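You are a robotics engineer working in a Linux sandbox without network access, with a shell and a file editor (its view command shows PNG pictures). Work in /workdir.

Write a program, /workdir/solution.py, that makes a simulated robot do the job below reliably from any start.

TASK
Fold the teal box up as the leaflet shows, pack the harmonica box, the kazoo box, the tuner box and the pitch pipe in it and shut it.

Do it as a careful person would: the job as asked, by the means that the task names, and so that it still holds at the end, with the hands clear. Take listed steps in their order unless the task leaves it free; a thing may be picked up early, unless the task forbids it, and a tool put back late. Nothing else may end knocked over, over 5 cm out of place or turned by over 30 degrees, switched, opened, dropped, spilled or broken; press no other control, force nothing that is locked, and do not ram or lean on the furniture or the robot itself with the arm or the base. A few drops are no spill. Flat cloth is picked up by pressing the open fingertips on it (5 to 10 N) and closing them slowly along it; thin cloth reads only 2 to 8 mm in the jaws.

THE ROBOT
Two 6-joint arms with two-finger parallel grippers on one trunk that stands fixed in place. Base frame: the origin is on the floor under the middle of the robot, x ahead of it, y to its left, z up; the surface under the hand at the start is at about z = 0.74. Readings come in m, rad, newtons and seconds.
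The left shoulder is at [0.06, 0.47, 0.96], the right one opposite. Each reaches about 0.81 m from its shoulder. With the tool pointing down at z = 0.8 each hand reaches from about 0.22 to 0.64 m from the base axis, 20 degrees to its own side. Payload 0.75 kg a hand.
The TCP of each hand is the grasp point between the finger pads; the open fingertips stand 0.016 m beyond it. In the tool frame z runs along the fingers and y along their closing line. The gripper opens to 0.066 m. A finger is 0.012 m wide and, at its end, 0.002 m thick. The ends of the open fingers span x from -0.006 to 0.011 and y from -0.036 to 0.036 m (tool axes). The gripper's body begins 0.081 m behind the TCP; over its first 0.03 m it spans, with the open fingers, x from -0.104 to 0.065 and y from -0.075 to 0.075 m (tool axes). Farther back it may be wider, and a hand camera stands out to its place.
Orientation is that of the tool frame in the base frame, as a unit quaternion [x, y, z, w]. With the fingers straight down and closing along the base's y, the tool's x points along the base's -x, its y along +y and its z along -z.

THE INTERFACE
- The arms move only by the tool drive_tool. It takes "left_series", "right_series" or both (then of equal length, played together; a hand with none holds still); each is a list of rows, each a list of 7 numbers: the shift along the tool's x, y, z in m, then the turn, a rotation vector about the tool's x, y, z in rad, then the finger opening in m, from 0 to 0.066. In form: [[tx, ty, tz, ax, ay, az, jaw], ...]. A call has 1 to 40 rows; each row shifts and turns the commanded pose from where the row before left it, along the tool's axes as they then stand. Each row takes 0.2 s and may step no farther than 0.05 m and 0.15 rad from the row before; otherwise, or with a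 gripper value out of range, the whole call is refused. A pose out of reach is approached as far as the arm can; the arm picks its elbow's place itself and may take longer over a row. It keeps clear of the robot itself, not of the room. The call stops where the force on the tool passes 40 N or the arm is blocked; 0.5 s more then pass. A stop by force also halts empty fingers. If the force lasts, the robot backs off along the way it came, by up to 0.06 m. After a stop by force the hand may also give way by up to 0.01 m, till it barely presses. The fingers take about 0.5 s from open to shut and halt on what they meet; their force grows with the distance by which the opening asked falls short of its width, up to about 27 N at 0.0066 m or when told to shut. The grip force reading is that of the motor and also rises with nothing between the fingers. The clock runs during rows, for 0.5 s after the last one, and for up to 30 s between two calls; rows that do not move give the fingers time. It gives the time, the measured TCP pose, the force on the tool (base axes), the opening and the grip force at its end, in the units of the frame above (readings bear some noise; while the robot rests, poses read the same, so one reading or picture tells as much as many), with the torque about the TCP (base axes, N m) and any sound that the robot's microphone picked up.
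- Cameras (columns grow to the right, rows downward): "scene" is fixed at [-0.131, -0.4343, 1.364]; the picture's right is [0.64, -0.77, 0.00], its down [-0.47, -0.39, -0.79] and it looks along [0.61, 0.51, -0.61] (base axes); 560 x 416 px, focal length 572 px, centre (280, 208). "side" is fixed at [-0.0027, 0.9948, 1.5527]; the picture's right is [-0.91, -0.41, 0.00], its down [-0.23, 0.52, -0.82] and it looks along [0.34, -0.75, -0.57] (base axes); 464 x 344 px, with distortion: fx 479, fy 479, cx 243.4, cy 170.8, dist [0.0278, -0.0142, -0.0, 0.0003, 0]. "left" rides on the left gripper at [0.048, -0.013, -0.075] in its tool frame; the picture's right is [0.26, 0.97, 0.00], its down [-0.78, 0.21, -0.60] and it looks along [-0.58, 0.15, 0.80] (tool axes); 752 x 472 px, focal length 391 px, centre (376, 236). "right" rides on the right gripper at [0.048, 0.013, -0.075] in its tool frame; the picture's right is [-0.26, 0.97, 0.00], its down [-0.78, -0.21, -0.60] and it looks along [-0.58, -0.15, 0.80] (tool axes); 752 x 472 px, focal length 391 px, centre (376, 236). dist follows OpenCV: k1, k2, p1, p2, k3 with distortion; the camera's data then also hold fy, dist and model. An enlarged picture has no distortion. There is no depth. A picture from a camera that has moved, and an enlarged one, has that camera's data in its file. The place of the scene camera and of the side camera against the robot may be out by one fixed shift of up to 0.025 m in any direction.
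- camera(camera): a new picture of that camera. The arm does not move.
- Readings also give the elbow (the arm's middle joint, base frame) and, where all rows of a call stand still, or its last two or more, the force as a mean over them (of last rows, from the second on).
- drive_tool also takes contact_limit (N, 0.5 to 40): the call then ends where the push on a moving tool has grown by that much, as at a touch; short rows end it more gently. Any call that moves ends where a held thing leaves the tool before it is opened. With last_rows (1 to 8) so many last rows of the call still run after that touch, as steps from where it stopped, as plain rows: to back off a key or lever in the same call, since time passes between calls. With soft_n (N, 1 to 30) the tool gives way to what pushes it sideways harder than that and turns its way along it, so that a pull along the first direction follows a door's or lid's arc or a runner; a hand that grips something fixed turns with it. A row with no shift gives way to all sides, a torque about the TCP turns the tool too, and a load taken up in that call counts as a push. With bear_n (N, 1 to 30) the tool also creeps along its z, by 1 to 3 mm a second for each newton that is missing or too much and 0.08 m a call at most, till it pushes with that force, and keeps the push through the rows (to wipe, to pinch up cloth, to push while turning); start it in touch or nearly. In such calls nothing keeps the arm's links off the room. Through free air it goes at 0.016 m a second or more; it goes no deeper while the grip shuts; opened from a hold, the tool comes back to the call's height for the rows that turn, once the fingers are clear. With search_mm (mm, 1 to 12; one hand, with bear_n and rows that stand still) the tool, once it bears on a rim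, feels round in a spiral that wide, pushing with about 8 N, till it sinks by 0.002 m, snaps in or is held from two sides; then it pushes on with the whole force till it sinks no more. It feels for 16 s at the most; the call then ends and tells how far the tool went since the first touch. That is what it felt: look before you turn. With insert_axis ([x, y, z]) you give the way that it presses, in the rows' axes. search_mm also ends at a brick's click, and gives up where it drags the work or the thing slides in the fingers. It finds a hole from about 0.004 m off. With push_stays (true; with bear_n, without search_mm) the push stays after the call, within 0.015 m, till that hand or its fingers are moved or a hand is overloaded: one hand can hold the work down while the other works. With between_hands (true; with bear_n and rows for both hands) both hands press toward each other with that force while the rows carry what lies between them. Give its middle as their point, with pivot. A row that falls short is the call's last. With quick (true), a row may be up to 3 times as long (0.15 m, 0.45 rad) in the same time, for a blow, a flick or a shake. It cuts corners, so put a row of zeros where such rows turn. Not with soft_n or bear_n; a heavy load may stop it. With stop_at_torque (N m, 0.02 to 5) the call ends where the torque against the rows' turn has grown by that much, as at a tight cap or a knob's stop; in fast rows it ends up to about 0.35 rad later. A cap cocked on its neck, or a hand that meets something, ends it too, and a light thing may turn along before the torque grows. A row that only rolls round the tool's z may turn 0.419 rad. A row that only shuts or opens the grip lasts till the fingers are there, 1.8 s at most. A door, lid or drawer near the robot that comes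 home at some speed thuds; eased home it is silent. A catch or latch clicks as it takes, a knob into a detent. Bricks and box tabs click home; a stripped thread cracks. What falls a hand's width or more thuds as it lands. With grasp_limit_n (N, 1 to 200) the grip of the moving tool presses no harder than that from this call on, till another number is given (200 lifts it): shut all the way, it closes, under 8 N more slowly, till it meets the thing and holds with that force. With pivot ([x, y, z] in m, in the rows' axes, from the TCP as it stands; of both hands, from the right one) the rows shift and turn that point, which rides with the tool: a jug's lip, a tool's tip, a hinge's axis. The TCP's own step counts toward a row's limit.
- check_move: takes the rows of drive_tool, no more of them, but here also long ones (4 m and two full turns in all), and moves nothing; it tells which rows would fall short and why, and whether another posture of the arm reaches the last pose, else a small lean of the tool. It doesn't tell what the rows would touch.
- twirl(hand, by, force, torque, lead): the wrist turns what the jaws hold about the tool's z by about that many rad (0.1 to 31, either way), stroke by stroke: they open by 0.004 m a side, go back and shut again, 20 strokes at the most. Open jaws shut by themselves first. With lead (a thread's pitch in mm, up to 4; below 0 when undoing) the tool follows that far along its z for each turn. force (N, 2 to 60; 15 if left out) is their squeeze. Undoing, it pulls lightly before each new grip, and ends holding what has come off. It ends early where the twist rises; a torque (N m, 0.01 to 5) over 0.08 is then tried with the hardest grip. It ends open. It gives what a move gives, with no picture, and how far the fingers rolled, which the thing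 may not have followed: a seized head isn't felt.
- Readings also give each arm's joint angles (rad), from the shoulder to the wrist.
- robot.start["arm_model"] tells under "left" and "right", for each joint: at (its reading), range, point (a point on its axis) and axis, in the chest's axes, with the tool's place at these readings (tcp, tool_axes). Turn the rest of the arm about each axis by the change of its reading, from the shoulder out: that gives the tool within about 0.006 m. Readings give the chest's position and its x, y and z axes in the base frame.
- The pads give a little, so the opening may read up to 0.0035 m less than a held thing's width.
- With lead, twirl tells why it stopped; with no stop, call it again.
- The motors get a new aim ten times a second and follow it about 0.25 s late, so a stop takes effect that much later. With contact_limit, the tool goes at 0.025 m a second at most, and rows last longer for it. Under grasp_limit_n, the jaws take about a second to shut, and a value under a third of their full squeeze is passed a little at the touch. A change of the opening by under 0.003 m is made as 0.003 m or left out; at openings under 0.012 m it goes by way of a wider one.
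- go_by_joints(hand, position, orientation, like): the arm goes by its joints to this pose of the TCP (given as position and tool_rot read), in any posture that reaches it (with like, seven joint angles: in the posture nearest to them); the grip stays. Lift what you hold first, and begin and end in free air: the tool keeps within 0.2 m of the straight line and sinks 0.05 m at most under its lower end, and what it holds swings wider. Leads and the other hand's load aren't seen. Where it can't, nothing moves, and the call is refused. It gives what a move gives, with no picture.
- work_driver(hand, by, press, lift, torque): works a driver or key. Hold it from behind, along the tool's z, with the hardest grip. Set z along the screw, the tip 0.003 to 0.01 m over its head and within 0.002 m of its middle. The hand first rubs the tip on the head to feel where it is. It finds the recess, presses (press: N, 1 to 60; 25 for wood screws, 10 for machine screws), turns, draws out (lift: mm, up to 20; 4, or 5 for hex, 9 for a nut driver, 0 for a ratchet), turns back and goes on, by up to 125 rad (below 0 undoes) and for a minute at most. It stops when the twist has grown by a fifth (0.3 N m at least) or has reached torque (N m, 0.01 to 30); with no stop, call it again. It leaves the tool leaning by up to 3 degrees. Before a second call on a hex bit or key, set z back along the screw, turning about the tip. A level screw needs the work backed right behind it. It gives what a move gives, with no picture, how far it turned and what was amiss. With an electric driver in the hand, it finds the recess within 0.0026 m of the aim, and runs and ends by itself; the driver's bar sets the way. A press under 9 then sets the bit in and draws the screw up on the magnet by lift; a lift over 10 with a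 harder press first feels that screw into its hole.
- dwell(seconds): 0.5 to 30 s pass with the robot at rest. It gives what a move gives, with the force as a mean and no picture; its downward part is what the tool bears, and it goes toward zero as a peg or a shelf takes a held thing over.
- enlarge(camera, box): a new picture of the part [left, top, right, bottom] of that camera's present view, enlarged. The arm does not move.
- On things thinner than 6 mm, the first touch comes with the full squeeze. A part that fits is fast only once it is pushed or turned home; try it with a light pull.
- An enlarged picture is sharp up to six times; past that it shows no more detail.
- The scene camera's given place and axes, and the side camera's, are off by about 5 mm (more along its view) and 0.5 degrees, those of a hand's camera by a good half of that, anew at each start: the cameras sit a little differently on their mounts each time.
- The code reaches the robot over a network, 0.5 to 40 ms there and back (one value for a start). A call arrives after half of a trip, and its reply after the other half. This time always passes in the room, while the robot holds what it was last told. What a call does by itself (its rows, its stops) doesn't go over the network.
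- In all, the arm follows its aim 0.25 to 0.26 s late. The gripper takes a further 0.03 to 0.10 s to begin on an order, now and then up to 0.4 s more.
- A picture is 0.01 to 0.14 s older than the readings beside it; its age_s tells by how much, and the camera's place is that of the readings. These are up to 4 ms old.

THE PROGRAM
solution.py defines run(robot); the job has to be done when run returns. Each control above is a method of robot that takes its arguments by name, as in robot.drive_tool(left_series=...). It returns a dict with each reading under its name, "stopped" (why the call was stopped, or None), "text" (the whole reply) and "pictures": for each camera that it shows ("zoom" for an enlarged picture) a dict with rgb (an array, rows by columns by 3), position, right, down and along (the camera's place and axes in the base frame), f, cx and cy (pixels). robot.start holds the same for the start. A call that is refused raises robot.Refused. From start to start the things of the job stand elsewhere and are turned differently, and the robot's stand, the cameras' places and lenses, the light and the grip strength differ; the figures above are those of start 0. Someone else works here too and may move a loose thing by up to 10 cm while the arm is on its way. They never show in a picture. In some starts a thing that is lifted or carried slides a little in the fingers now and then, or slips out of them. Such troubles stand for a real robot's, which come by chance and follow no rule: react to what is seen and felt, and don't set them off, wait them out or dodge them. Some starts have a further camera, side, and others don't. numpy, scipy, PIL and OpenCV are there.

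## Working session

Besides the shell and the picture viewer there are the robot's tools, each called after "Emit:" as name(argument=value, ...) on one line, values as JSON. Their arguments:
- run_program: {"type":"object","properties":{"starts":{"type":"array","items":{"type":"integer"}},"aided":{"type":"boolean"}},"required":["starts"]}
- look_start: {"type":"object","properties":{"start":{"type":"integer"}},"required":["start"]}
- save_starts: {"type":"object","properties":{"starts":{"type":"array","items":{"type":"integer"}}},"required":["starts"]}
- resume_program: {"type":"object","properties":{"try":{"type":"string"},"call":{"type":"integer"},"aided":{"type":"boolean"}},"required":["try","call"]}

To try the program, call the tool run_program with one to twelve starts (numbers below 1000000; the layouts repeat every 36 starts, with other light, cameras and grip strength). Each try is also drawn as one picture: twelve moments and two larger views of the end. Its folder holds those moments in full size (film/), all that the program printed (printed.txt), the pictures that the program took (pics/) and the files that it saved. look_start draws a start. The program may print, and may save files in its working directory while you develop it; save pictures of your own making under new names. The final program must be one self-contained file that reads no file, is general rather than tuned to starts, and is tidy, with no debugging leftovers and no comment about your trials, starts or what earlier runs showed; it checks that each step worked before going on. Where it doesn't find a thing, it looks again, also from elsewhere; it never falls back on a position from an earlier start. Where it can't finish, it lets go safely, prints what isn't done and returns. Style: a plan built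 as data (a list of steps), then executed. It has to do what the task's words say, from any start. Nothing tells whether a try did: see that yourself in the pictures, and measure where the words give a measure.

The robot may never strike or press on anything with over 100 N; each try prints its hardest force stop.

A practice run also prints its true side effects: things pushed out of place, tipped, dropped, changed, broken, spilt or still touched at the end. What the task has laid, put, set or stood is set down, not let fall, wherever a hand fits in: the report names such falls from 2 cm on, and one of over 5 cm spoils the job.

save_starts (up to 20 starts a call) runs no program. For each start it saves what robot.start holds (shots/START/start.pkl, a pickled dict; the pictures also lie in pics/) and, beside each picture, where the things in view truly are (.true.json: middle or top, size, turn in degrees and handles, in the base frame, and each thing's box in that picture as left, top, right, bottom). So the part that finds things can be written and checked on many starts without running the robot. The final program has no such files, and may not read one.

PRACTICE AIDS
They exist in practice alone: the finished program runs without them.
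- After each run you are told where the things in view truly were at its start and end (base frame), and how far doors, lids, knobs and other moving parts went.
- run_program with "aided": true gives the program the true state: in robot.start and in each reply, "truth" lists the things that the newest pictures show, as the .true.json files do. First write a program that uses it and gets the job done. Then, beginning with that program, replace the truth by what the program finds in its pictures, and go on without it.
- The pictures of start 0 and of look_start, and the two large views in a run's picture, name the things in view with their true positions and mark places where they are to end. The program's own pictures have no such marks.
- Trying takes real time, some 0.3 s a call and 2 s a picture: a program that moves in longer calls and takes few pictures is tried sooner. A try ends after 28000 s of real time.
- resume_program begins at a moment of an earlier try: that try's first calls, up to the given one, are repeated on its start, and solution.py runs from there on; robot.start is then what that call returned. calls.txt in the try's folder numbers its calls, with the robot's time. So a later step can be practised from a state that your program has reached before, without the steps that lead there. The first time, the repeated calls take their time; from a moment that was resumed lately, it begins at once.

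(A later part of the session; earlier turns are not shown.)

Emit:
run_program(starts=[0,1,3,4], aided=true)

```text
start 0: the program ran to its end; ended at 1275 s after 1450 calls; force stops 2, the hardest at 40 N; side effects: none; picture: runs/047_start0/film.png
truly, at the start (base frame, m): teal box middle [0.39, 0.088, 0.741], turned -11.0 degrees; harmonica box middle [0.386, -0.174, 0.759], turned -87.0 degrees; teal box inside top [0.391, 0.09, 0.743], turned -11.0 degrees; kazoo box middle [0.459, -0.167, 0.759], turned -84.0 degrees; tuner box middle [0.311, -0.18, 0.759], turned -90.0 degrees; pitch pipe middle [0.535, -0.16, 0.757], turned -85.0 degrees; goods board middle [0.426, -0.17, 0.744], turned -85.0 degrees; teal box left side middle [0.272, 0.111, 0.741], turned to 0.0 degrees (shut 90.0, open 0.0); teal box front wall middle [0.371, -0.011, 0.741], turned to -0.0 degrees (shut 90.0, open 0.0); teal box back wall middle [0.409, 0.187, 0.741], turned to -0.0 degrees (shut 90.0, open 0.0); teal box left front ear middle [0.253, 0.01, 0.741], turned to -0.0 degrees (shut 90.0, open 0.0); teal box left back ear middle [0.291, 0.209, 0.741], turned to 0.0 degrees (shut 90.0, open 0.0); teal box wall top middle [0.366, -0.038, 0.741], turned to -0.0 degrees (shut 90.0, open 0.0); teal box inner wall middle [0.361, -0.064, 0.741], turned to 0.0 degrees (shut 90.0, open 0.0); teal box right side middle [0.509, 0.065, 0.741], turned to 0.0 degrees (shut 90.0, open 0.0); teal box right front ear middle [0.489, -0.035, 0.741], turned to -0.0 degrees (shut 90.0, open 0.0)
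truly, at the end (base frame, m): teal box middle [0.361, 0.078, 0.741], turned -21.0 degrees; harmonica box middle [0.412, 0.062, 0.754], turned -110.0 degrees; teal box inside top [0.362, 0.079, 0.743], turned -21.0 degrees; kazoo box middle [0.362, 0.076, 0.754], turned -114.0 degrees; tuner box middle [0.329, 0.121, 0.754], turned -111.0 degrees; pitch pipe middle [0.303, 0.059, 0.752], turned -47.0 degrees; goods board middle [0.426, -0.171, 0.744], turned -85.0 degrees; recorder foot joint middle [0.33, 0.58, 0.762], turned -90.0 degrees; teal box wall top middle [0.335, 0.009, 0.789], turned to 94.3 degrees (shut 90.0, open 0.0); recorder middle joint middle [0.267, 0.655, 0.76], turned -90.0 degrees; teal box front wall middle [0.334, 0.006, 0.766], turned to 89.4 degrees (shut 90.0, open 0.0); teal box left back ear middle [0.322, 0.171, 0.765], turned to 89.4 degrees (shut 90.0, open 0.0); teal box inner wall middle [0.337, 0.012, 0.765], turned to 84.9 degrees (shut 90.0, open 0.0); recorder rest middle [0.3, 0.655, 0.746], turned -90.0 degrees; teal box lid flap middle [0.338, 0.017, 0.767], turned to 85.8 degrees (shut 90.0, open 0.0); recorder head joint middle [0.33, 0.697, 0.763], turned -90.0 degrees
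truly, parts that move: teal box left side turns from 90 (shut) to 0 (open) degrees: 0 at the start, 0 to 142.7 on the way, 90.2 at the end; teal box front wall turns from 90 (shut) to 0 (open) degrees: -0 at the start, -4.4 to 93.5 on the way, 89.4 at the end; teal box back wall turns from 90 (shut) to 0 (open) degrees: -0 at the start, -0.9 to 90.5 on the way, 87.4 at the end; teal box left front ear turns from 90 (shut) to 0 (open) degrees: -0 at the start, -15.7 to 147.9 on the way, 89.6 at the end; teal box left back ear turns from 90 (shut) to 0 (open) degrees: 0 at the start, -15.8 to 165.1 on the way, 89.4 at the end; teal box wall top turns from 90 (shut) to 0 (open) degrees: -0 at the start, -0 to 97.8 on the way, 94.3 at the end; teal box inner wall turns from 90 (shut) to 0 (open) degrees: 0 at the start, -1.3 to 109.8 on the way, 84.9 at the end; teal box right side turns from 90 (shut) to 0 (open) degrees: 0 at the start, 0 to 148.6 on the way, 89.7 at the end

start 1: the program ran to its end; ended at 710 s after 791 calls; force stops 1, the hardest at 40 N; side effects: none; picture: runs/047_start1/film.png
truly, at the start (base frame, m): teal box middle [0.447, 0.097, 0.741], turned 31.0 degrees; harmonica box middle [0.436, -0.191, 0.759], turned -112.0 degrees; teal box inside top [0.446, 0.098, 0.743], turned 31.0 degrees; kazoo box middle [0.504, -0.216, 0.759], turned -109.0 degrees; tuner box middle [0.365, -0.165, 0.759], turned -115.0 degrees; pitch pipe middle [0.577, -0.243, 0.757], turned -110.0 degrees; teal box left side middle [0.343, 0.035, 0.741], turned to 0.0 degrees (shut 90.0, open 0.0); teal box left back ear middle [0.293, 0.122, 0.741], turned to 0.0 degrees (shut 90.0, open 0.0); goods board middle [0.473, -0.205, 0.744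], turned -110.0 degrees; teal box left front ear middle [0.395, -0.053, 0.741], turned to -0.0 degrees (shut 90.0, open 0.0); teal box left lid wing middle [0.251, 0.212, 0.741], turned to 0.0 degrees (shut 90.0, open 0.0); teal box back wall middle [0.396, 0.184, 0.741], turned to -0.0 degrees (shut 90.0, open 0.0); teal box front wall middle [0.498, 0.01, 0.741], turned to -0.0 degrees (shut 90.0, open 0.0); teal box lid middle [0.348, 0.266, 0.741], turned to -0.0 degrees (shut 90.0, open 0.0); teal box wall top middle [0.512, -0.014, 0.741], turned to -0.0 degrees (shut 90.0, open 0.0); teal box inner wall middle [0.526, -0.037, 0.741], turned to -0.0 degrees (shut 90.0, open 0.0)
truly, at the end (base frame, m): teal box middle [0.35, 0.202, 0.742], turned -4.0 degrees; harmonica box middle [0.436, -0.191, 0.759], turned -112.0 degrees; teal box inside top [0.35, 0.203, 0.743], turned -4.0 degrees; kazoo box middle [0.504, -0.216, 0.759], turned -109.0 degrees; tuner box middle [0.365, -0.165, 0.759], turned -115.0 degrees; pitch pipe middle [0.577, -0.243, 0.757], turned -110.0 degrees; teal box inner wall middle [0.34, 0.051, 0.756], turned to 30.7 degrees (shut 90.0, open 0.0); teal box wall top middle [0.342, 0.074, 0.742], turned to 5.4 degrees (shut 90.0, open 0.0); teal box front wall middle [0.343, 0.101, 0.742], turned to -0.0 degrees (shut 90.0, open 0.0); teal box right front ear middle [0.416, 0.117, 0.769], turned to 76.0 degrees (shut 90.0, open 0.0); teal box left front ear middle [0.271, 0.126, 0.771], turned to 76.5 degrees (shut 90.0, open 0.0); teal box right side middle [0.449, 0.195, 0.766], turned to 83.5 degrees (shut 90.0, open 0.0); teal box left side middle [0.249, 0.208, 0.765], turned to 78.7 degrees (shut 90.0, open 0.0); teal box back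 wall middle [0.356, 0.302, 0.742], turned to -0.0 degrees (shut 90.0, open 0.0); teal box right back ear middle [0.46, 0.294, 0.765], turned to -9.8 degrees (shut 90.0, open 0.0); teal box left back ear middle [0.255, 0.308, 0.765], turned to -1.5 degrees (shut 90.0, open 0.0)
truly, parts that move: teal box left side turns from 90 (shut) to 0 (open) degrees: 0 at the start, 0 to 136.8 on the way, 78.7 at the end; teal box left back ear turns from 90 (shut) to 0 (open) degrees: 0 at the start, -5 to 0.1 on the way, -1.5 at the end; teal box left front ear turns from 90 (shut) to 0 (open) degrees: -0 at the start, -4.8 to 147.1 on the way, 76.5 at the end; teal box left lid wing turns from 90 (shut) to 0 (open) degrees: 0 at the start, 0 to 0.2 on the way, 0.2 at the end; teal box back wall turns from 90 (shut) to 0 (open) degrees: -0 at the start, -0.9 to 0.2 on the way, -0 at the end; teal box front wall turns from 90 (shut) to 0 (open) degrees: -0 at the start, -3 to 0.4 on the way, -0 at the end; teal box lid turns from 90 (shut) to 0 (open) degrees: -0 at the start, -0.1 to 0.3 on the way, 0.2 at the end; teal box wall top turns from 90 (shut) to 0 (open) degrees: -0 at the start, -0.1 to 21.8 on the way, 5.4 at the end

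start 3: the program ran to its end; ended at 190 s after 205 calls; force stops 1, the hardest at 40 N; side effects: kit box left side is still touched; picture: runs/047_start3/film.png
truly, at the start (base frame, m): teal box middle [0.475, 0.16, 0.741], turned -37.0 degrees; harmonica box middle [0.507, -0.142, 0.759], turned -87.0 degrees; teal box inside top [0.476, 0.161, 0.743], turned -37.0 degrees; kazoo box middle [0.58, -0.136, 0.759], turned -84.0 degrees; tuner box middle [0.432, -0.149, 0.759], turned -90.0 degrees; pitch pipe middle [0.656, -0.129, 0.757], turned -85.0 degrees; teal box left front ear middle [0.317, 0.152, 0.741], turned to -0.0 degrees (shut 90.0, open 0.0); teal box wall top middle [0.397, 0.058, 0.741], turned to -0.0 degrees (shut 90.0, open 0.0); teal box front wall middle [0.413, 0.08, 0.741], turned to -0.0 degrees (shut 90.0, open 0.0); teal box inner wall middle [0.38, 0.037, 0.741], turned to -0.0 degrees (shut 90.0, open 0.0); teal box left side middle [0.379, 0.233, 0.741], turned to 0.0 degrees (shut 90.0, open 0.0); teal box left back ear middle [0.44, 0.312, 0.741], turned to 0.0 degrees (shut 90.0, open 0.0); teal box right front ear middle [0.508, 0.005, 0.741], turned to -0.0 degrees (shut 90.0, open 0.0); teal box back wall middle [0.536, 0.239, 0.741], turned to -0.0 degrees (shut 90.0, open 0.0); goods board middle [0.547, -0.139, 0.744], turned -85.0 degrees; teal box right side middle [0.57, 0.086, 0.741], turned to 0.0 degrees (shut 90.0, open 0.0)
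truly, at the end (base frame, m): teal box middle [0.467, 0.172, 0.741], turned -36.0 degrees; harmonica box middle [0.507, -0.142, 0.759], turned -87.0 degrees; kazoo box middle [0.58, -0.136, 0.759], turned -84.0 degrees; tuner box middle [0.432, -0.149, 0.759], turned -90.0 degrees; pitch pipe middle [0.656, -0.129, 0.757], turned -85.0 degrees; teal box left side middle [0.384, 0.233, 0.765], turned to 76.3 degrees (shut 90.0, open 0.0); teal box left front ear middle [0.324, 0.15, 0.765], turned to 0.0 degrees (shut 90.0, open 0.0); teal box left back ear middle [0.444, 0.313, 0.765], turned to 0.2 degrees (shut 90.0, open 0.0); teal box front wall middle [0.407, 0.091, 0.742], turned to 0.3 degrees (shut 90.0, open 0.0); teal box back wall middle [0.527, 0.253, 0.741], turned to 0.0 degrees (shut 90.0, open 0.0); teal box wall top middle [0.391, 0.069, 0.742], turned to -0.0 degrees (shut 90.0, open 0.0); teal box inner wall middle [0.375, 0.047, 0.742], turned to 0.0 degrees (shut 90.0, open 0.0); teal box left lid wing middle [0.496, 0.398, 0.742], turned to 0.0 degrees (shut 90.0, open 0.0); teal box lid middle [0.583, 0.33, 0.742], turned to -0.0 degrees (shut 90.0, open 0.0); teal box right side middle [0.564, 0.1, 0.742], turned to 0.2 degrees (shut 90.0, open 0.0); teal box right front ear middle [0.503, 0.018, 0.742], turned to 0.3 degrees (shut 90.0, open 0.0)
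truly, parts that move: teal box left front ear turns from 90 (shut) to 0 (open) degrees: -0 at the start, -0 to -0 on the way, 0 at the end; teal box wall top turns from 90 (shut) to 0 (open) degrees: -0 at the start, -0 to -0 on the way, -0 at the end; teal box front wall turns from 90 (shut) to 0 (open) degrees: -0 at the start, -0 to 0.7 on the way, 0.3 at the end; teal box inner wall turns from 90 (shut) to 0 (open) degrees: -0 at the start, -0 to -0 on the way, 0 at the end; teal box left side turns from 90 (shut) to 0 (open) degrees: 0 at the start, 0 to 114.7 on the way, 76.3 at the end; teal box left back ear turns from 90 (shut) to 0 (open) degrees: 0 at the start, 0 to 0.2 on the way, 0.2 at the end; teal box right front ear turns from 90 (shut) to 0 (open) degrees: -0 at the start, -0 to 0.3 on the way, 0.3 at the end; teal box back wall turns from 90 (shut) to 0 (open) degrees: -0 at the start, -0 to 0.2 on the way, 0 at the end

start 4: the program ran to its end; ended at 675 s after 810 calls; force stops 2, the hardest at 40 N; side effects: none; picture: runs/047_start4/film.png
truly, at the start (base frame, m): teal box middle [0.423, 0.163, 0.741], turned 20.0 degrees; harmonica box middle [0.446, -0.137, 0.759], turned -105.0 degrees; teal box inside top [0.423, 0.164, 0.743], turned 20.0 degrees; kazoo box middle [0.517, -0.154, 0.759], turned -102.0 degrees; tuner box middle [0.373, -0.119, 0.759], turned -108.0 degrees; pitch pipe middle [0.592, -0.172, 0.757], turned -104.0 degrees; teal box left side middle [0.31, 0.122, 0.741], turned to 0.0 degrees (shut 90.0, open 0.0); teal box left front ear middle [0.345, 0.025, 0.741], turned to -0.0 degrees (shut 90.0, open 0.0); goods board middle [0.485, -0.146, 0.744], turned -104.0 degrees; teal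 box left back ear middle [0.276, 0.216, 0.741], turned to 0.0 degrees (shut 90.0, open 0.0); teal box front wall middle [0.458, 0.068, 0.741], turned to -0.0 degrees (shut 90.0, open 0.0); teal box wall top middle [0.467, 0.042, 0.741], turned to -0.0 degrees (shut 90.0, open 0.0); teal box inner wall middle [0.476, 0.017, 0.741], turned to 0.0 degrees (shut 90.0, open 0.0); teal box back wall middle [0.389, 0.257, 0.741], turned to -0.0 degrees (shut 90.0, open 0.0); teal box left lid wing middle [0.252, 0.313, 0.741], turned to 0.0 degrees (shut 90.0, open 0.0); teal box right side middle [0.537, 0.204, 0.741], turned to 0.0 degrees (shut 90.0, open 0.0)
truly, at the end (base frame, m): teal box middle [0.365, 0.214, 0.742], turned -1.0 degrees; harmonica box middle [0.446, -0.137, 0.759], turned -105.0 degrees; teal box inside top [0.365, 0.216, 0.743], turned -1.0 degrees; kazoo box middle [0.517, -0.154, 0.759], turned -102.0 degrees; tuner box middle [0.373, -0.119, 0.759], turned -108.0 degrees; pitch pipe middle [0.592, -0.172, 0.757], turned -104.0 degrees; teal box inner wall middle [0.361, 0.064, 0.756], turned to 31.7 degrees (shut 90.0, open 0.0); teal box wall top middle [0.362, 0.086, 0.742], turned to 5.5 degrees (shut 90.0, open 0.0); teal box front wall middle [0.363, 0.113, 0.742], turned to -0.0 degrees (shut 90.0, open 0.0); teal box right front ear middle [0.435, 0.132, 0.769], turned to 76.0 degrees (shut 90.0, open 0.0); teal box left front ear middle [0.292, 0.136, 0.769], turned to 76.6 degrees (shut 90.0, open 0.0); teal box right side middle [0.465, 0.212, 0.765], turned to 82.5 degrees (shut 90.0, open 0.0); teal box left side middle [0.265, 0.217, 0.765], turned to 82.1 degrees (shut 90.0, open 0.0); teal box back wall middle [0.368, 0.315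, 0.742], turned to -0.0 degrees (shut 90.0, open 0.0); goods board middle [0.485, -0.146, 0.744], turned -104.0 degrees; teal box right back ear middle [0.47, 0.312, 0.765], turned to -6.0 degrees (shut 90.0, open 0.0)
truly, parts that move: teal box left side turns from 90 (shut) to 0 (open) degrees: 0 at the start, 0 to 143.5 on the way, 82.1 at the end; teal box left front ear turns from 90 (shut) to 0 (open) degrees: -0 at the start, -19.2 to 147.1 on the way, 76.6 at the end; teal box left back ear turns from 90 (shut) to 0 (open) degrees: 0 at the start, -19.6 to 0.1 on the way, -6.2 at the end; teal box front wall turns from 90 (shut) to 0 (open) degrees: -0 at the start, -4.4 to 0.5 on the way, -0 at the end; teal box wall top turns from 90 (shut) to 0 (open) degrees: -0 at the start, -0.1 to 23.6 on the way, 5.5 at the end; teal box inner wall turns from 90 (shut) to 0 (open) degrees: 0 at the start, 0 to 81 on the way, 31.7 at the end; teal box back wall turns from 90 (shut) to 0 (open) degrees: -0 at the start, -0.8 to 1.1 on the way, -0 at the end; teal box left lid wing turns from 90 (shut) to 0 (open) degrees: 0 at the start, 0 to 0.2 on the way, 0.1 at the end
```

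```bash
cd /workdir; cut -c1-150 runs/047_start0/log.txt | grep -v "touch z" | sed -n '20,400p'
```

```text
69 == 4 draw the blank near box 390,88,-11 
73 look16 l 99/101 |  sd1.0 err 3,3,0 
73 == 5 raise the left side box 390,88,-11 
76 look17 l 145/145 | LS=-0~0.1 sd0.8 err 3,3,0 
97   fold 38 LS=38 gap 57.0 of 58.2
103 look18 l 110/111 LS=14 | LS=14~0.9 sd1.3 err 1,1,0 
119   fold 64 LS=66 gap 50.8 of 52.4
126 look19 l 109/109 LS=22 | LS=22~0.7 sd1.4 err 2,2,0 
143   fold 74 LS=77 gap 45.8 of 48.8
150 look20 l 106/106 LS=37 | LS=37~0.5 sd1.4 err 1,2,-0 
162   fold 103 LS=108 gap 31.7 of 37.8
169 look21 l 103/103 LS=54 | LS=54~0.6 sd1.5 err 0,2,-0 
180   fold 106 LS=110 gap 27.6 of 29.5
187 look22 l 100/101 LS=57 | LS=57~0.6 sd1.5 err 2,2,-0 
   STOP stopped in row 10 (left hand): the force on the tool passed its limit at 40 N (the readings are from after the
202   laid 152 box 387,88,-11 LS=143 LF=-16 LB=-16 
211 look23 l 150/161 box 382,91,-11 LS=82 LF=-7 LB=-7 | LS=81~0.3 sd1.4 err 1,3,-0 
211 == 6 raise the right side box 382,91,-11 LS=82 LF=-7 LB=-7 
213 look24 l 101/102 | LS=81~0.2 sd1.0 err 2,3,-0 
228 look25 l 97/101 box 391,194,-1 | LS=81~0.4 sd1.2 err 0,3,0 
231 look26 l 104/104 | RS=-0~0.4 sd0.9 err 0,2,0 
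252   fold 38 RS=40 gap 58.7 of 59.6
259 look27 l 110/113 box 388,195,-1 RS=12 | RS=11~0.9 sd1.0 err 1,3,0 
280   fold 63 RS=65 gap 51.1 of 53.8
286 look28 l 99/99 RS=30 | RS=30~1.0 sd1.1 err -0,2,0 
303   fold 88 RS=95 gap 40.3 of 45.1
310 look29 l 95/95 box 384,198,-1 RS=46 | RS=47~0.6 sd1.5 err 1,4,-0 
323   fold 115 RS=120 gap 26.0 of 27.5
329 look30 l 89/89 RS=59 | RS=60~0.7 sd1.3 err -1,4,-0 
340   laid 152 box 380,203,-1 RS=148 RF=-26 RB=-26 
349 look31 l UNSEEN 74/97 RS=85 RF=-12 RB=-12 | RS=85~0.3 sd1.4 err 1,1,-0 RF+8
352 look32 l 122/125 | RS=85~0.3 sd0.8 err 1,3,-0 
352 == 7 turn the left front ear in box 382,202,-1 LS=81 RS=85 LF=-7 RF=-12 LB=-7 RB=-12 
355 look33 l 97/101 | LS=81~0.3 sd0.7 err 1,2,-0 
368 look34 l 92/95 box 372,194,0 | LS=81~0.3 sd1.4 err 1,2,-0 
371 look35 l 151/161 | LF=-6~0.3 LS=80~0.2 sd0.8 err 2,3,-0 
401   swung box 378,196,-2 tilt1 FW=-4 LF=148 gap 2.1
418 look36 l 146/163 FW=-1 LF=78 | LF=77~0.7 LS=82~0.5 sd0.8 err 2,3,0 
421 == 8 turn the right front ear in box 376,196,-2 LS=82 RS=84 LF=78 RF=-12 LB=-7 RB=-12 
425 look37 l 90/91 | RF=-12~0.4 RS=85~0.5 sd0.9 err 1,3,0 
456   swung FW=-4 RF=146 gap 1.8
473 look38 l 81/83 box 372,197,-1 FW=-1 RF=77 | RF=77~0.8 RS=85~0.7 sd0.9 err 2,3,0 
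476 == 9 bend the wall top box 372,197,-1 LS=82 RS=85 LF=78 RF=77 LB=-7 RB=-12 
481 look39 l 188/192 | WT=-0~0.5 sd0.9 err 2,3,1 
503   fold 38 WT=28 IW=15 gap 54.7 of 56.0
510 look40 l 205/211 box 370,202,-1 WT=8 IW=-1 | WT=7~1.1 sd0.9 err 1,2,0 
532   fold 55 WT=45 IW=14 gap 55.2 of 58.5
538 look41 l 160/167 box 368,208,-1 WT=18 IW=-1 | WT=17~1.6 sd0.9 err 2,3,-0 
538 == 10 raise the front wall and roll the inner wall over box 368,208,-1 LS=82 RS=85 LF=78 RF=77 LB=-7 RB=-12 WT=18 
540 look42 l 156/162 | WT=17~1.5 sd0.8 err 2,3,-0 
558   up 13,36 FW=15 WT=40 IW=9 
560   up 42,35 FW=40 
562   up 16,19 FW=16 WT=20 IW=1 
570   up 41,35 RS=81 FW=48 WT=31 IW=5 
572   up 88,35 LS=78 FW=92 LF=97 RF=98 
574   up 88,55 LF=106 RF=108 WT=49 IW=9 
575   up 89,86 LS=81 LF=113 RF=113 WT=63 
588   taken LS=92 RS=92 RF=97 WT=84 IW=17 gap 34.3
597   curl LF=90 RF=90 WT=98 IW=51 gap 28.8
602   curl WT=70 IW=110 gap 8.7
   SOUND heard: click, click
608 look44 l 156/158 box 372,211,-1 WT=80 IW=98 | FW=89~0.6 sd0.8 err 1,2,-0 
608 == 11 press the tabs home box 372,211,-1 LS=90 RS=90 FW=90 LF=90 RF=90 LB=-7 RB=-12 WT=80 IW=98 
616   pressed WT=90 IW=89 tip [ 52.7 -71.8  51.1] F [2.4, -1.8, 33.3]
626   pressed tip [-52.4 -72.   52. ] F [3.2, -3.8, 37.7]
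628 == 12 turn the left back ear in box 372,211,-1 LS=90 RS=90 FW=89 LF=90 RF=90 LB=-7 RB=-12 WT=92 IW=87 
630 look45 l 140/154 | LS=90~0.3 sd1.0 err 1,2,-0 
643 look46 l 159/170 box 426,118,0 | LS=89~0.4 sd1.5 err 2,2,0 
646 look47 l 177/191 | LB=-6~0.3 sd0.7 err 2,3,1 
656   pinned tip [ 20.5 -69.3  57.7] F [2.5, 1.7, 23.5]
667   swept LB=165 
679 look48 l 167/180 LB=85 | LB=84~0.9 sd0.8 err 3,3,1 
679 == 13 turn the right back ear in box 426,118,0 LS=92 RS=90 FW=89 LF=90 RF=90 LB=85 RB=-12 WT=92 IW=87 
682 look49 l 99/111 | RB=-12~0.6 sd0.8 err 3,2,1 
692   pinned tip [ 18.7 -65.9  56.8] F [4.2, 4.2, 21.2]
704   swept RB=163 
716 look50 l 115/132 RB=84 | RB=85~0.6 sd0.8 err 1,2,0 WT-6
716 == 14 fold the left wing box 426,118,0 LS=92 RS=91 FW=89 LF=90 RF=90 LB=85 RB=84 WT=95 IW=84 
719 look51 l 141/142 | LW=-0~0.7 sd0.8 err 1,3,0 
738   fold 38 box 423,119,0 gap 41.4 of 56.0
745 look52 l 140/141 | LW=0~1.4 sd1.0 err 1,2,-0 
764   fold 38 box 417,121,1 gap 43.0 of 56.5
770 look53 l 139/139 | LW=0~1.4 sd1.0 err 2,3,0 
791   fold 38 LW=38 gap 57.0 of 57.6
799 look54 l 129/129 LW=14 | LW=13~1.1 sd1.0 err 1,2,0 
813   fold 77 LW=75 gap 47.6 of 47.4
820 look55 l 118/118 LW=37 | LW=37~0.6 sd1.0 err 1,3,0 
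831   fold 121 LW=125 gap 23.0 of 25.7
839 look56 l 120/120 LW=64 | LW=64~0.5 sd1.0 err 1,3,0 
850   laid 166 box 414,121,1 LW=167 
859 look57 l 194/198 box 411,122,1 LW=92 | LW=93~0.5 sd1.0 err 1,3,1 
859 == 15 fold the right wing box 411,122,1 LS=91 RS=91 FW=89 LF=90 RF=90 LB=85 RB=84 WT=95 IW=84 LW=92 
862 look58 l 86/89 | RW=1~0.6 sd0.8 err 1,3,1 
883   fold 38 RW=38 gap 59.8 of 60.6
889 look59 l 102/104 RW=14 | RW=14~1.5 sd1.0 err 1,3,0 
906   fold 80 RW=81 gap 46.7 of 48.1
912 look60 l 88/89 box 407,125,1 RW=30 | RW=30~1.3 sd1.0 err 0,2,0 
926   fold 100 RW=108 gap 31.1 of 36.7
933 look61 l 89/90 box 404,126,1 RW=55 | RW=55~0.6 sd1.0 err 1,3,0 
946   laid 166 box 395,131,1 RW=166 
955 look62 l 97/98 box 399,135,-1 RW=94 | RW=95~0.4 sd1.0 err 0,3,1 
955 == 16 fold the flap box 399,135,-1 LS=91 RS=91 FW=89 LF=90 RF=90 LB=85 RB=84 WT=95 IW=84 LW=92 RW=94 
959 look63 l 93/95 | FL=0~0.7 sd0.8 err 0,3,0 
980   fold 38 FL=38 gap 55.9 of 56.8
987 look64 l 122/125 box 400,138,0 FL=14 | FL=15~1.5 sd1.1 err -2,2,-1 
1004   fold 81 FL=81 gap 46.9 of 48.1
1012 look65 l 96/102 FL=32 | FL=32~1.1 sd1.1 err -1,2,-0 
   STOP stopped in row 12 (left hand): the force on the tool passed its limit at 40 N (the readings are from after the
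1024   fold 108 FL=99 gap 36.6 of 33.3
1032 look66 l 88/89 box 400,128,0 FL=51 | FL=52~0.7 sd1.1 err 0,2,-0 
1032 == 17 raise the back wall box 400,128,0 LS=91 RS=91 FW=89 LF=90 RF=90 LB=85 RB=84 WT=95 IW=84 FL=51 LW=92 RW=94 
1037 look67 l 177/188 | LS=91~0.4 sd0.6 err 2,2,-0 WT-7
1050 look68 l 177/194 box 360,85,-20 | LS=91~0.4 sd0.7 err 2,1,0 WT-7
1055 look69 l 125/133 | FL=51~0.7 sd0.7 err 2,2,0 
1062   pinned tip [ 10.8 -67.9  57.2] F [-1.1, 7.1, 17.1]
1071   lifted tilt1 LID=14 FL=41 gap 1.8
1075   lowered tilt1 LID=-0 FL=51 
1084   upright tilt1 LID=10 
1100 look70 r 143/145 BW=32 LID=0 | BW=33~0.9 sd1.5 err 4,2,-0 WT-9
1100 == 18 pack the tuner box box 360,83,-20 LS=90 RS=90 FW=89 BW=32 LF=90 RF=90 LB=86 RB=85 WT=94 IW=85 FL=51 LW=92 RW=94 
   spot72 tuner box cell 4 merit 0.51 err [7. 3.] 12 z 0.759 tilt 0
   spot72 pitch pipe cell 4 merit 0.58 err [15.  7.] -5 z 0.757 tilt 0
   spot72 kazoo box cell 4 merit 0.79 err [4. 2.] 0 z 0.759 tilt 0
   spot72 harmonica box cell 4 merit 0.75 err [5. 4.] 3 z 0.759 tilt 0
   spot73 tuner box cell 4 merit 1.09 err [3. 3.] 6 z 0.759 tilt 0
   spot73 tuner box cell 1 merit 0.95 err [3. 2.] 0 z 0.759 tilt 0
1119   gripped tuner box tilt 21 gap 42.3 grip 27
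   spot75 tuner box cell 2 merit 1.06 err [4. 5.] 0 z 0.754 tilt 0
1134 == 19 pack the pitch pipe box 360,84,-21 LS=90 RS=90 FW=89 BW=32 LF=90 RF=90 LB=86 RB=85 WT=94 IW=85 FL=51 LW=92 RW=94 
   spot76 pitch pipe cell 4 merit 0.86 err [-1.  3.] -62 z 0.757 tilt 0
   spot76 pitch pipe cell 1 merit 0.63 err [4. 2.] -62 z 0.757 tilt 0
1142   gripped pitch pipe tilt 6 gap 46.0 grip 28
   spot78 pitch pipe cell 2 merit 0.52 err [3. 2.] -62 z 0.752 tilt 0
1158 == 20 pack the kazoo box box 360,84,-21 LS=90 RS=90 FW=89 BW=32 LF=90 RF=90 LB=86 RB=85 WT=94 IW=85 FL=51 LW=92 RW=94 
   spot79 kazoo box cell 4 merit 0.90 err [4. 6.] 0 z 0.759 tilt 0
   spot79 kazoo box cell 1 merit 0.82 err [4. 6.] 0 z 0.759 tilt 0
1169   gripped kazoo box tilt 15 gap 28.3 grip 27
   spot81 kazoo box cell 2 merit 0.79 err [4. 3.] -3 z 0.754 tilt 0
1184 == 21 pack the harmonica box box 361,84,-21 LS=90 RS=90 FW=89 BW=32 LF=90 RF=90 LB=86 RB=85 WT=94 IW=85 FL=51 LW=92 RW=94 
   spot82 harmonica box cell 4 merit 0.72 err [5. 4.] 3 z 0.759 tilt 0
   spot82 harmonica box cell 1 merit 0.64 err [4. 2.] 0 z 0.759 tilt 0
1195   gripped harmonica box tilt 18 gap 33.1 grip 26
   spot84 harmonica box cell 2 merit 0.79 err [6. 5.] 0 z 0.754 tilt 0
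1210 == 22 shut the lid box 363,83,-20 LS=90 RS=90 FW=89 BW=32 LF=90 RF=90 LB=86 RB=84 WT=94 IW=85 FL=51 LW=92 RW=94 
1212 look85 r 132/138 | BW=33~0.7 sd1.4 err 2,2,-0 WT-10
1224   pinned tip [ 22.3 -68.1  57.4] F [0.9, 6.2, 16.8]
1232   over tilt1 RB=90 LID=52 
1240   both box 362,80,-21 BW=90 LID=63 FL=67 
1245   behind BW=84 LB=89 
1247   tuck FL=117 left 84.7 miss [-1.5 -1.9 -0.8]
1249   tuck BW=90 LID=77 FL=122 left 79.8 miss [-0.8 -4.4 -2.7]
1252   opened BW=87 LID=83 FL=93 
1254   pressed LID=93 FL=87 tip [-20.5 -44.9  47.5]
1266 look86 l 179/229 |  sd1.2 err 4,2,1 WT-9
1272 look87 r 171/171 |  sd1.2 err 3,2,1 WT-9
1275 == END box 361,78,-21 LS=90 RS=90 FW=89 BW=87 LF=90 RF=90 LB=89 RB=89 WT=94 IW=85 LID=94 FL=86 LW=92 RW=94 
left [  2.2  -3.3   8.3 -21.5 -12.5  -7.   -0.9   0.5   2.9  -0.   -4.3   0.1]
right [ -3.2  -5.4   3.7  15.3 -17.3  27.6   1.8   2.5  -1.3   0.3  -4.3   0.1]
```

View /workdir/runs/047_start0/film.png

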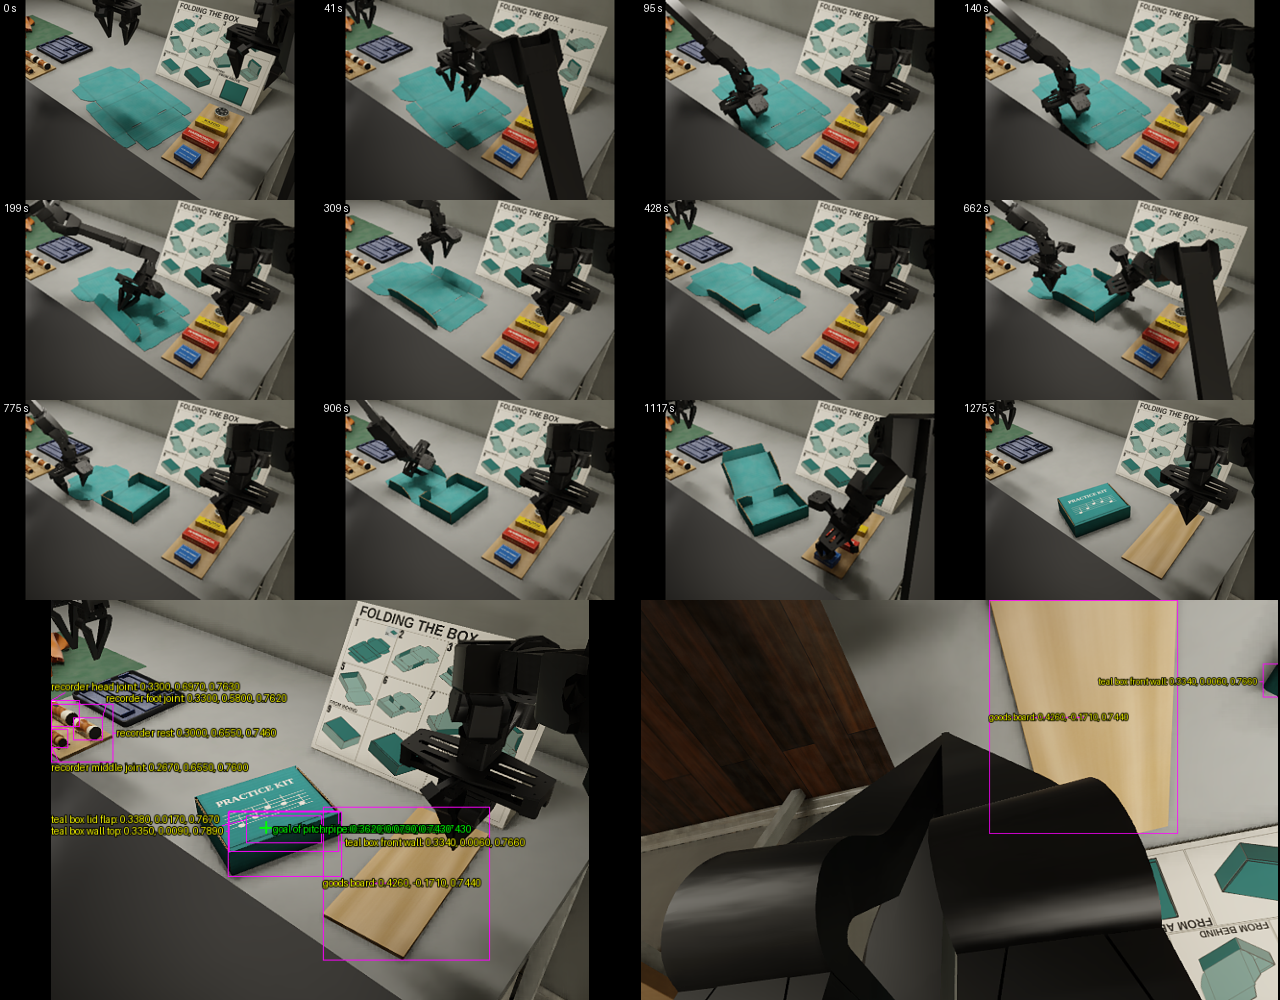

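```bash
cd /workdir && cp job.py job_047.py; for s in 1 4; do echo "--- $s"; cut -c1-150 runs/047_start$s/log.txt | sed -n '/== 9 /,$p' | head -24;  grep FAILED runs/047_start$s/log.txt; done; echo "--- 3"; cut -c1-220 runs/047_start3/log.txt | sed -n '/== 4 /,$p'; cat tmp/batch1.txt
```

```text
--- 1
465 == 9 bend the wall top box 360,171,0 LS=79 RS=84 LF=77 RF=76 RB=-10 
469 look39 l 180/194 | WT=-0~0.5 sd0.9 err 2,2,0 
    touch z 1.3 press 20 F 22 u -0.6 gap 59.0 of 60.1 grip 8
490   fold 38 WT=20 IW=22 gap 56.3 of 57.5
497 look40 l 190/195 box 357,175,0 WT=4 IW=5 | WT=8~1.1 sd0.9 err 2,1,0 WT+4
    touch z 1.4 press 18 F 25 u -0.3 gap 58.3 of 59.5 grip 7
516   fold 52 WT=22 IW=38 gap 53.0 of 55.9
522 look41 l 154/158 WT=5 IW=11 | WT=14~1.6 sd0.9 err 2,1,-0 WT+9 IW-10
   RESCUE wall top
    touch z 1.2 press 15 F 21 u -1.3 gap 58.0 of 62.0 grip 9
537   fold 49 WT=19 IW=50 gap 48.0 of 56.0
544 look42 l 145/159 box 354,179,0 WT=6 IW=21 | WT=23~2.0 sd0.9 err 4,1,-0 WT+17 IW-19
   RESCUE wall top
    touch z 1.0 press 18 F 23 u 0.1 gap 53.0 of 60.4 grip 6
553   fold 46 WT=16 IW=69 gap 40.5 of 52.4
560 look43 l 147/160 WT=5 IW=23 | WT=22~2.3 sd0.9 err 3,2,1 WT+17 IW-20
   RESCUE wall top
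    touch z 0.5 press 18 F 27 u -0.8 gap 54.8 of 61.1 grip 8
570   fold 47 WT=19 IW=75 gap 37.2 of 53.7
577 look44 l 144/158 box 353,183,-1 WT=5 IW=26 | WT=24~2.5 sd0.9 err 3,2,0 WT+19 IW-22
   RESCUE wall top
    touch z 0.5 press 16 F 24 u -0.9 gap 57.5 of 60.8 grip 5
596   fold 49 WT=18 IW=70 gap 41.0 of 55.6
604 look45 l 146/158 WT=6 IW=26 | WT=22~2.6 sd0.9 err 3,1,0 WT+17 IW-20
FAILED run:1575 | bend_wall_top:1041 | crease:1032 Failed('the wall top does not stay bent')
--- 4
444 == 9 bend the wall top box 374,198,0 LS=82 RS=83 LF=77 RF=76 LB=-6 RB=-6 
448 look38 l 175/193 | WT=-0~0.5 sd1.0 err 4,-2,-0 
    touch z 0.9 press 20 F 22 u 0.1 gap 58.9 of 61.2 grip 8
465   fold 38 WT=21 IW=23 gap 56.0 of 57.4
472 look39 l 171/194 box 371,202,0 WT=4 IW=5 | WT=8~1.2 sd1.0 err 5,-2,-1 WT+4
    touch z 1.1 press 17 F 23 u -0.4 gap 58.5 of 60.9 grip 7
487   fold 54 WT=24 IW=38 gap 52.8 of 55.8
493 look40 l 137/160 WT=5 IW=11 | WT=14~1.6 sd1.0 err 4,-2,-1 WT+8 IW-10
   RESCUE wall top
    touch z 1.4 press 16 F 24 u 0.1 gap 58.0 of 62.2 grip 6
510   fold 49 WT=20 IW=51 gap 48.9 of 56.0
517 look41 l 133/158 box 369,205,0 WT=6 IW=17 | WT=18~2.0 sd1.0 err 5,-2,-1 WT+12 IW-15
   RESCUE wall top
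    touch z 1.4 press 18 F 27 u -0.1 gap 55.6 of 61.6 grip 6
527   fold 48 WT=16 IW=62 gap 45.1 of 54.3
535 look42 l 138/159 WT=6 IW=21 | WT=20~2.3 sd1.0 err 6,-1,-1 WT+14 IW-19
   RESCUE wall top
    touch z 0.8 press 14 F 24 u -0.4 gap 55.1 of 62.6 grip 2
547   fold 48 WT=17 IW=73 gap 39.1 of 53.9
554 look43 l 139/172 box 367,208,0 WT=6 IW=25 | WT=24~2.5 sd1.0 err 5,-2,-1 WT+19 IW-21
   RESCUE wall top
    touch z 1.2 press 17 F 28 u -0.1 gap 51.1 of 60.6 grip 1
564   fold 46 WT=21 IW=74 gap 35.3 of 51.1
571 look44 l 125/160 WT=5 IW=29 | WT=25~2.6 sd1.0 err 6,-1,-0 WT+20 IW-23
FAILED run:1575 | bend_wall_top:1041 | crease:1032 Failed('the wall top does not stay bent')
--- 3
68 == 4 draw the blank near box 475,160,-37 
72 look16 l 151/155 |  sd0.8 err 4,-1,-0 
drag [0.479 0.159] [0.459 0.179] [-0.093 -0.027] [0.    0.096]
85 look17 l 170/179 box 457,174,-38 |  sd0.7 err 5,-1,-0 
85 == 5 raise the left side box 457,174,-38 
90 look18 l 151/152 | LS=-0~0.1 sd0.7 err 5,-2,-0 
    touch z 0.3 press 17 F 21 u -0.8 gap 60.4 of 61.5 grip 8
110   fold 38 LS=38 gap 57.2 of 58.1
116 look19 l 111/111 LS=11 | LS=11~0.9 sd1.1 err 4,-2,0 
    touch z 0.2 press 18 F 23 u 0.6 gap 59.0 of 60.0 grip 8
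136   fold 61 LS=63 gap 52.2 of 53.5
   STOP stopped in row 3 (left hand): the force on the tool passed its limit at 40 N (the readings are from after the 
142 look20 l 88/89 box 473,166,-37 LS=28 | LS=29~0.8 sd1.3 err 3,-2,0 
    touch z 0.4 press 16 F 19 u -1.3 gap 56.4 of 58.4 grip 7
157   fold 85 LS=88 gap 41.6 of 45.8
165 look21 l 101/102 LS=42 | LS=43~0.7 sd1.3 err 3,-2,0 
    touch z 0.4 press 14 F 17 u -0.8 gap 50.2 of 56.7 grip 3
176   fold 115 LS=115 gap 26.8 of 28.5
183 look22 l 102/103 LS=58 | LS=58~0.6 sd1.3 err 5,-3,0 
FAILED run:1575 | raise_side:1036 | crease:1026 | lay:1001 | move:923 | move:217 | path:181 | ik:103 Unreachable('left arm: joint at its end [ 0.64  1.19  0.66 -0.    2.02 -1.58]')
190 == END box 467,172,-36 LS=76 
left [ -9.8   1.1  -7.1  28.9 -11.4 -18.7  -1.4   1.5   2.2   6.    1.3   0. ]
right [ -8.8  -4.6   1.4  21.4 -22.4 -52.6   0.5  -0.5  -1.9  -4.3  -0.1  -0.7]
0: 2 stops;  875 == 22 shut the lid box 366,9 
1: 2 stops;  855 == 22 shut the lid box 362,9 
3: 0 stops;  70 == 5 raise the left side box  run:1575 | raise_side:1036 | crease:1026 | lay:1002 | move:923 | move:217 | path:181 | ik:103 Unreachable('left arm: joint at its end [ 0.64  1.18  0.73 -0.01  1.96 -1.59]')
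4: 1 stops;  875 == 22 shut the lid box 359,9 
5: 3 stops;  877 == 22 shut the lid box 366,9 
6: 1 stops;  875 == 22 shut the lid box 361,1 
9: 3 stops;  878 == 22 shut the lid box 368,9 
10: 1 stops;  859 == 22 shut the lid box 365,9 
12: 1 stops;  395 == 10 raise the front wall a run:1575 | close_front:1198 Failed('the inner wall is not in its slots')
13: 2 stops;  787 == 18 pack the tuner box box run:1575 | pack:1451 | go:746 | travel:224 | posture:116 | ik:96 Unreachable('right arm: too far')
17: 0 stops;  391 == 10 raise the front wall a run:1575 | close_front:1190 | push_front_over:1144 | follow:1122 | move:217 | path:181 | ik:103 Unreachable('right arm: joint at its end [1.19 1.18 0.58 0.17 0.67 2.89]')
19: 1 stops;  861 == 22 shut the lid box 367,1 
```

```bash
cd /workdir; cat lay.py | head -40; python3 lay.py 2>&1 | cut -c1-220 | head -30; grep -v "touch z" tmp/L12.txt | sed -n '/== 9/,$p' | cut -c1-160
```

```text
import json,glob,numpy as np
def T(s):
    D={}
    for f in glob.glob(f'shots/{s}/pics/*.true.json'):
        for t in json.load(open(f))['things']: D[t['name']]=t
    return D
if __name__=='__main__':
  for s in range(20):
    D=T(s); b=D['goods board']; a=np.radians(b['yaw']); R=np.array([[np.cos(a),-np.sin(a)],[np.sin(a),np.cos(a)]])
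    P=np.array([(u*b['size'][0]/2,v*b['size'][1]/2) for u in np.linspace(-1,1,20) for v in np.linspace(-1,1,40)])@R.T+b['centre'][:2]
    ym=lambda xc:max(P[np.abs(P[:,0]-xc)<0.11][:,1],default=-1)
    G=[D[n]['centre'][:2] for n in('tuner box','harmonica box','kazoo box','pitch pipe') if n in D]
    print(s,'board %.2f,%.2f yaw %d ymax %.3f | at .34: %.3f'%(*b['centre'][:2],b['yaw']+90,P[:,1].max(),ym(.34)),' dR',np.round([np.hypot(x-.06,y+.47) for x,y in G],2),'dL',np.round([np.hypot(x-.06,y-.47) for x,y in G],2))
0 board 0.43,-0.17 yaw 5 ymax -0.092 | at .34: -0.103  dR [0.38 0.44 0.5  0.57] dL [0.7  0.72 0.75 0.79]
1 board 0.47,-0.20 yaw -20 ymax -0.093 | at .34: -0.093  dR [0.43 0.47 0.51 0.56] dL [0.7  0.76 0.82 0.88]
2 board 0.42,-0.19 yaw 4 ymax -0.113 | at .34: -0.121  dR [0.37 0.43 0.49 0.55] dL [0.71 0.73 0.77 0.8 ]
3 board 0.55,-0.14 yaw 5 ymax -0.061 | at .34: -0.083  dR [0.49 0.55 0.62 0.69] dL [0.72 0.76 0.8  0.84]
4 board 0.48,-0.15 yaw -14 ymax -0.047 | at .34: -0.047  dR [0.47 0.51 0.56 0.61] dL [0.67 0.72 0.77 0.83]
5 board 0.44,-0.11 yaw 14 ymax -0.013 | at .34: -0.044  dR [0.43 0.49 0.55 0.62] dL [0.67 0.68 0.71 0.74]
6 board 0.42,-0.09 yaw 0 ymax -0.026 | at .34: -0.026  dR [0.45 0.5  0.55 0.61] dL [0.61 0.65 0.69 0.73]
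7 board 0.42,-0.15 yaw -18 ymax -0.046 | at .34: -0.046  dR [0.43 0.46 0.49 0.54] dL [0.64 0.69 0.74 0.8 ]
8 board 0.38,-0.16 yaw 222 ymax -0.015 | at .34: -0.015  dR [0.56 0.48 0.41 0.33] dL [0.69 0.7  0.72 0.74]
9 board 0.43,-0.19 yaw 10 ymax -0.098 | at .34: -0.119  dR [0.37 0.43 0.5  0.57] dL [0.72 0.74 0.77 0.8 ]
10 board 0.39,-0.16 yaw 158 ymax -0.046 | at .34: -0.046  dR [0.51 0.47 0.44 0.42] dL [0.8  0.74 0.69 0.63]
11 board 0.42,-0.12 yaw 195 ymax -0.023 | at .34: -0.051  dR [0.61 0.54 0.47 0.41] dL [0.74 0.71 0.69 0.68]
12 board 0.46,-0.10 yaw -87 ymax 0.054 | at .34: 0.050  dR [0.63 0.57 0.53 0.48] dL [0.6  0.66 0.72 0.79]
13 board 0.46,-0.07 yaw 197 ymax 0.040 | at .34: -0.003  dR [0.67 0.6  0.54 0.47] dL [0.72 0.68 0.66 0.64]
14 board 0.43,-0.11 yaw 16 ymax -0.007 | at .34: -0.039  dR [0.42 0.48 0.55 0.62] dL [0.67 0.68 0.7  0.73]
15 board 0.43,-0.18 yaw -1 ymax -0.108 | at .34: -0.108  dR [0.39 0.44 0.5  0.56] dL [0.69 0.73 0.76 0.81]
16 board 0.44,-0.09 yaw 13 ymax 0.003 | at .34: -0.026  dR [0.44 0.5  0.56 0.63] dL [0.65 0.67 0.69 0.73]
17 board 0.42,-0.07 yaw -24 ymax 0.054 | at .34: 0.054  dR [0.52 0.53 0.55 0.59] dL [0.55 0.61 0.68 0.74]
18 board 0.42,-0.10 yaw 3 ymax -0.023 | at .34: -0.030  dR [0.44 0.49 0.55 0.61] dL [0.62 0.65 0.69 0.73]
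19 board 0.43,-0.10 yaw -6 ymax -0.022 | at .34: -0.022  dR [0.46 0.5  0.54 0.6 ] dL [0.62 0.66 0.7  0.76]
362 == 9 bend the wall top box 375,254,0 LS=78 RS=77 LF=78 RF=78 
366 look34 l 53/53 | WT=0~0.6 sd1.2
375   fold 38 box 376,256,0 WT=23 IW=12 gap 50.5 of 58.6
380 look35 l 40/40 box 375,258,0 WT=7 IW=0 | WT=7~1.7 sd1.2
389   fold 53 box 375,263,0 WT=36 IW=14 gap 49.7 of 56.7
395 look36 l 40/40 WT=13 IW=0 | WT=13~2.0 sd1.2
395 == 10 raise the front wall and roll the inner wall over box 375,264,0 LS=78 RS=77 LF=78 RF=78 WT=13 
396 look37 l 39/39 | WT=13~1.8 sd1.2
411   up 13,32 FW=10 WT=35 IW=12 
413   up 42,31 FW=39 
415   up 16,15 FW=14 WT=17 IW=2 
420   up 41,31 FW=41 WT=32 IW=9 
422   up 88,31 FW=90 LF=95 RF=95 WT=27 IW=6 
423   up 88,55 FW=93 LF=103 RF=103 WT=37 IW=10 
   STOP force 40
424   up 89,86 RF=105 WT=42 
436   taken box 414,250,-34 FW=42 LF=79 RF=80 WT=77 gap 32.4
445   curl box 427,260,-38 FW=47 WT=39 IW=0 gap 28.2
448   curl box 433,248,-37 gap -0.0
453 look38 l 155/155 box 432,251,-38 RS=74 FW=43 RF=74 | FW=43~0.4 sd1.1
FAILED run:1575 | close_front:1198 Failed('the inner wall is not in its slots')
453 == END box 432,251,-38 LS=78 RS=74 FW=43 LF=78 RF=74 WT=38 
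left [0. 0. 0. 0. 0. 0. 0. 0. 0. 0. 0. 0.]
right [0. 0. 0. 0. 0. 0. 0. 0. 0. 0. 0. 0.]
sim 453s real 52s
```

```bash
cd /workdir && for s in 0 1 4; do echo "-- $s"; grep -A1 STOP runs/047_start$s/log.txt | cut -c1-100; done; grep -B1 "fold 38" runs/047_start0/log.txt | grep -v '^--' | cut -c1-100; for s in 1 4; do sed -n '/== 5/,/== 9/p' runs/047_start$s/log.txt | grep -E "laid|swung|BAD|UNSEEN|==" | cut -c1-120; done; grep -h "force on the tool passed" -r runs/047_start0/*.txt | head -3
```

```text
-- 0
   STOP stopped in row 10 (left hand): the force on the tool passed its limit at 40 N (the readings 
202   laid 152 box 387,88,-11 LS=143 LF=-16 LB=-16 
--
   STOP stopped in row 12 (left hand): the force on the tool passed its limit at 40 N (the readings 
1024   fold 108 FL=99 gap 36.6 of 33.3
-- 1
   STOP stopped in row 10 (left hand): the force on the tool passed its limit at 40 N (the readings 
194   laid 152 LS=136 
-- 4
   STOP stopped in row 2 (left hand): the force on the tool passed its limit at 40 N (the readings a
113 look19 l 97/102 box 434,166,20 LS=29 | LS=28~0.6 sd1.3 err 4,-2,-0 
--
   STOP stopped in row 10 (left hand): the force on the tool passed its limit at 40 N (the readings 
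163   laid 152 box 426,160,20 LS=139 LF=-10 LB=-11 
    touch z 0.5 press 19 F 23 u -2.5 gap 60.5 of 61.2 grip 9
97   fold 38 LS=38 gap 57.0 of 58.2
    touch z -0.8 press 14 F 21 u -0.2 gap 62.1 of 62.6 grip 8
252   fold 38 RS=40 gap 58.7 of 59.6
    touch z 0.5 press 21 F 26 u -1.1 gap 57.3 of 58.9 grip 8
503   fold 38 WT=28 IW=15 gap 54.7 of 56.0
    touch z -0.5 press 23 F 22 u -1.4 gap 58.7 of 60.0 grip 10
738   fold 38 box 423,119,0 gap 41.4 of 56.0
    touch z -0.7 press 23 F 23 u -1.7 gap 59.3 of 60.3 grip 10
764   fold 38 box 417,121,1 gap 43.0 of 56.5
    touch z -0.6 press 24 F 24 u -1.8 gap 60.5 of 61.4 grip 10
791   fold 38 LW=38 gap 57.0 of 57.6
    touch z -0.8 press 17 F 24 u -0.5 gap 63.7 of 63.4 grip 9
883   fold 38 RW=38 gap 59.8 of 60.6
    touch z -0.9 press 27 F 28 u -2.4 gap 59.6 of 60.7 grip 13
980   fold 38 FL=38 gap 55.9 of 56.8
77 == 5 raise the left side box 436,110,30 
194   laid 152 LS=136 
204 == 6 raise the right side box 430,110,30 LS=79 
331   laid 152 box 364,184,-1 RS=147 RF=-22 RB=-22 
339 look31 l UNSEEN 76/98 box 370,183,0 RS=84 RF=-10 RB=-10 | RS=84~0.4 sd1.3 err 3,3,1 
343 == 7 turn the left front ear in box 370,183,0 LS=77 RS=84 RF=-10 RB=-10 
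391   swung tilt1 FW=-3 LF=147 gap 1.8
412 == 8 turn the right front ear in box 360,171,0 LS=79 RS=83 LF=77 RF=-10 RB=-10 
444   swung RF=146 gap 1.8
465 == 9 bend the wall top box 360,171,0 LS=79 RS=84 LF=77 RF=76 RB=-10 
70 == 5 raise the left side box 423,163,20 
163   laid 152 box 426,160,20 LS=139 LF=-10 LB=-11 
172 == 6 raise the right side box 427,162,20 LS=82 LF=-6 LB=-6 
310   laid 152 box 364,206,-1 RS=145 RF=-17 RB=-18 
318 == 7 turn the left front ear in box 381,204,0 LS=81 RS=82 LF=-6 RF=-6 LB=-6 RB=-6 
370   swung tilt1 FW=-4 LF=147 gap 1.8
389 == 8 turn the right front ear in box 374,198,0 LS=82 RS=82 LF=77 RF=-6 LB=-6 RB=-6 
424   swung RS=85 RF=146 gap 1.8
444 == 9 bend the wall top box 374,198,0 LS=82 RS=83 LF=77 RF=76 LB=-6 RB=-6 
   STOP stopped in row 10 (left hand): the force on the tool passed its limit at 40 N (the readings are from after the
   STOP stopped in row 12 (left hand): the force on the tool passed its limit at 40 N (the readings are from after the
```

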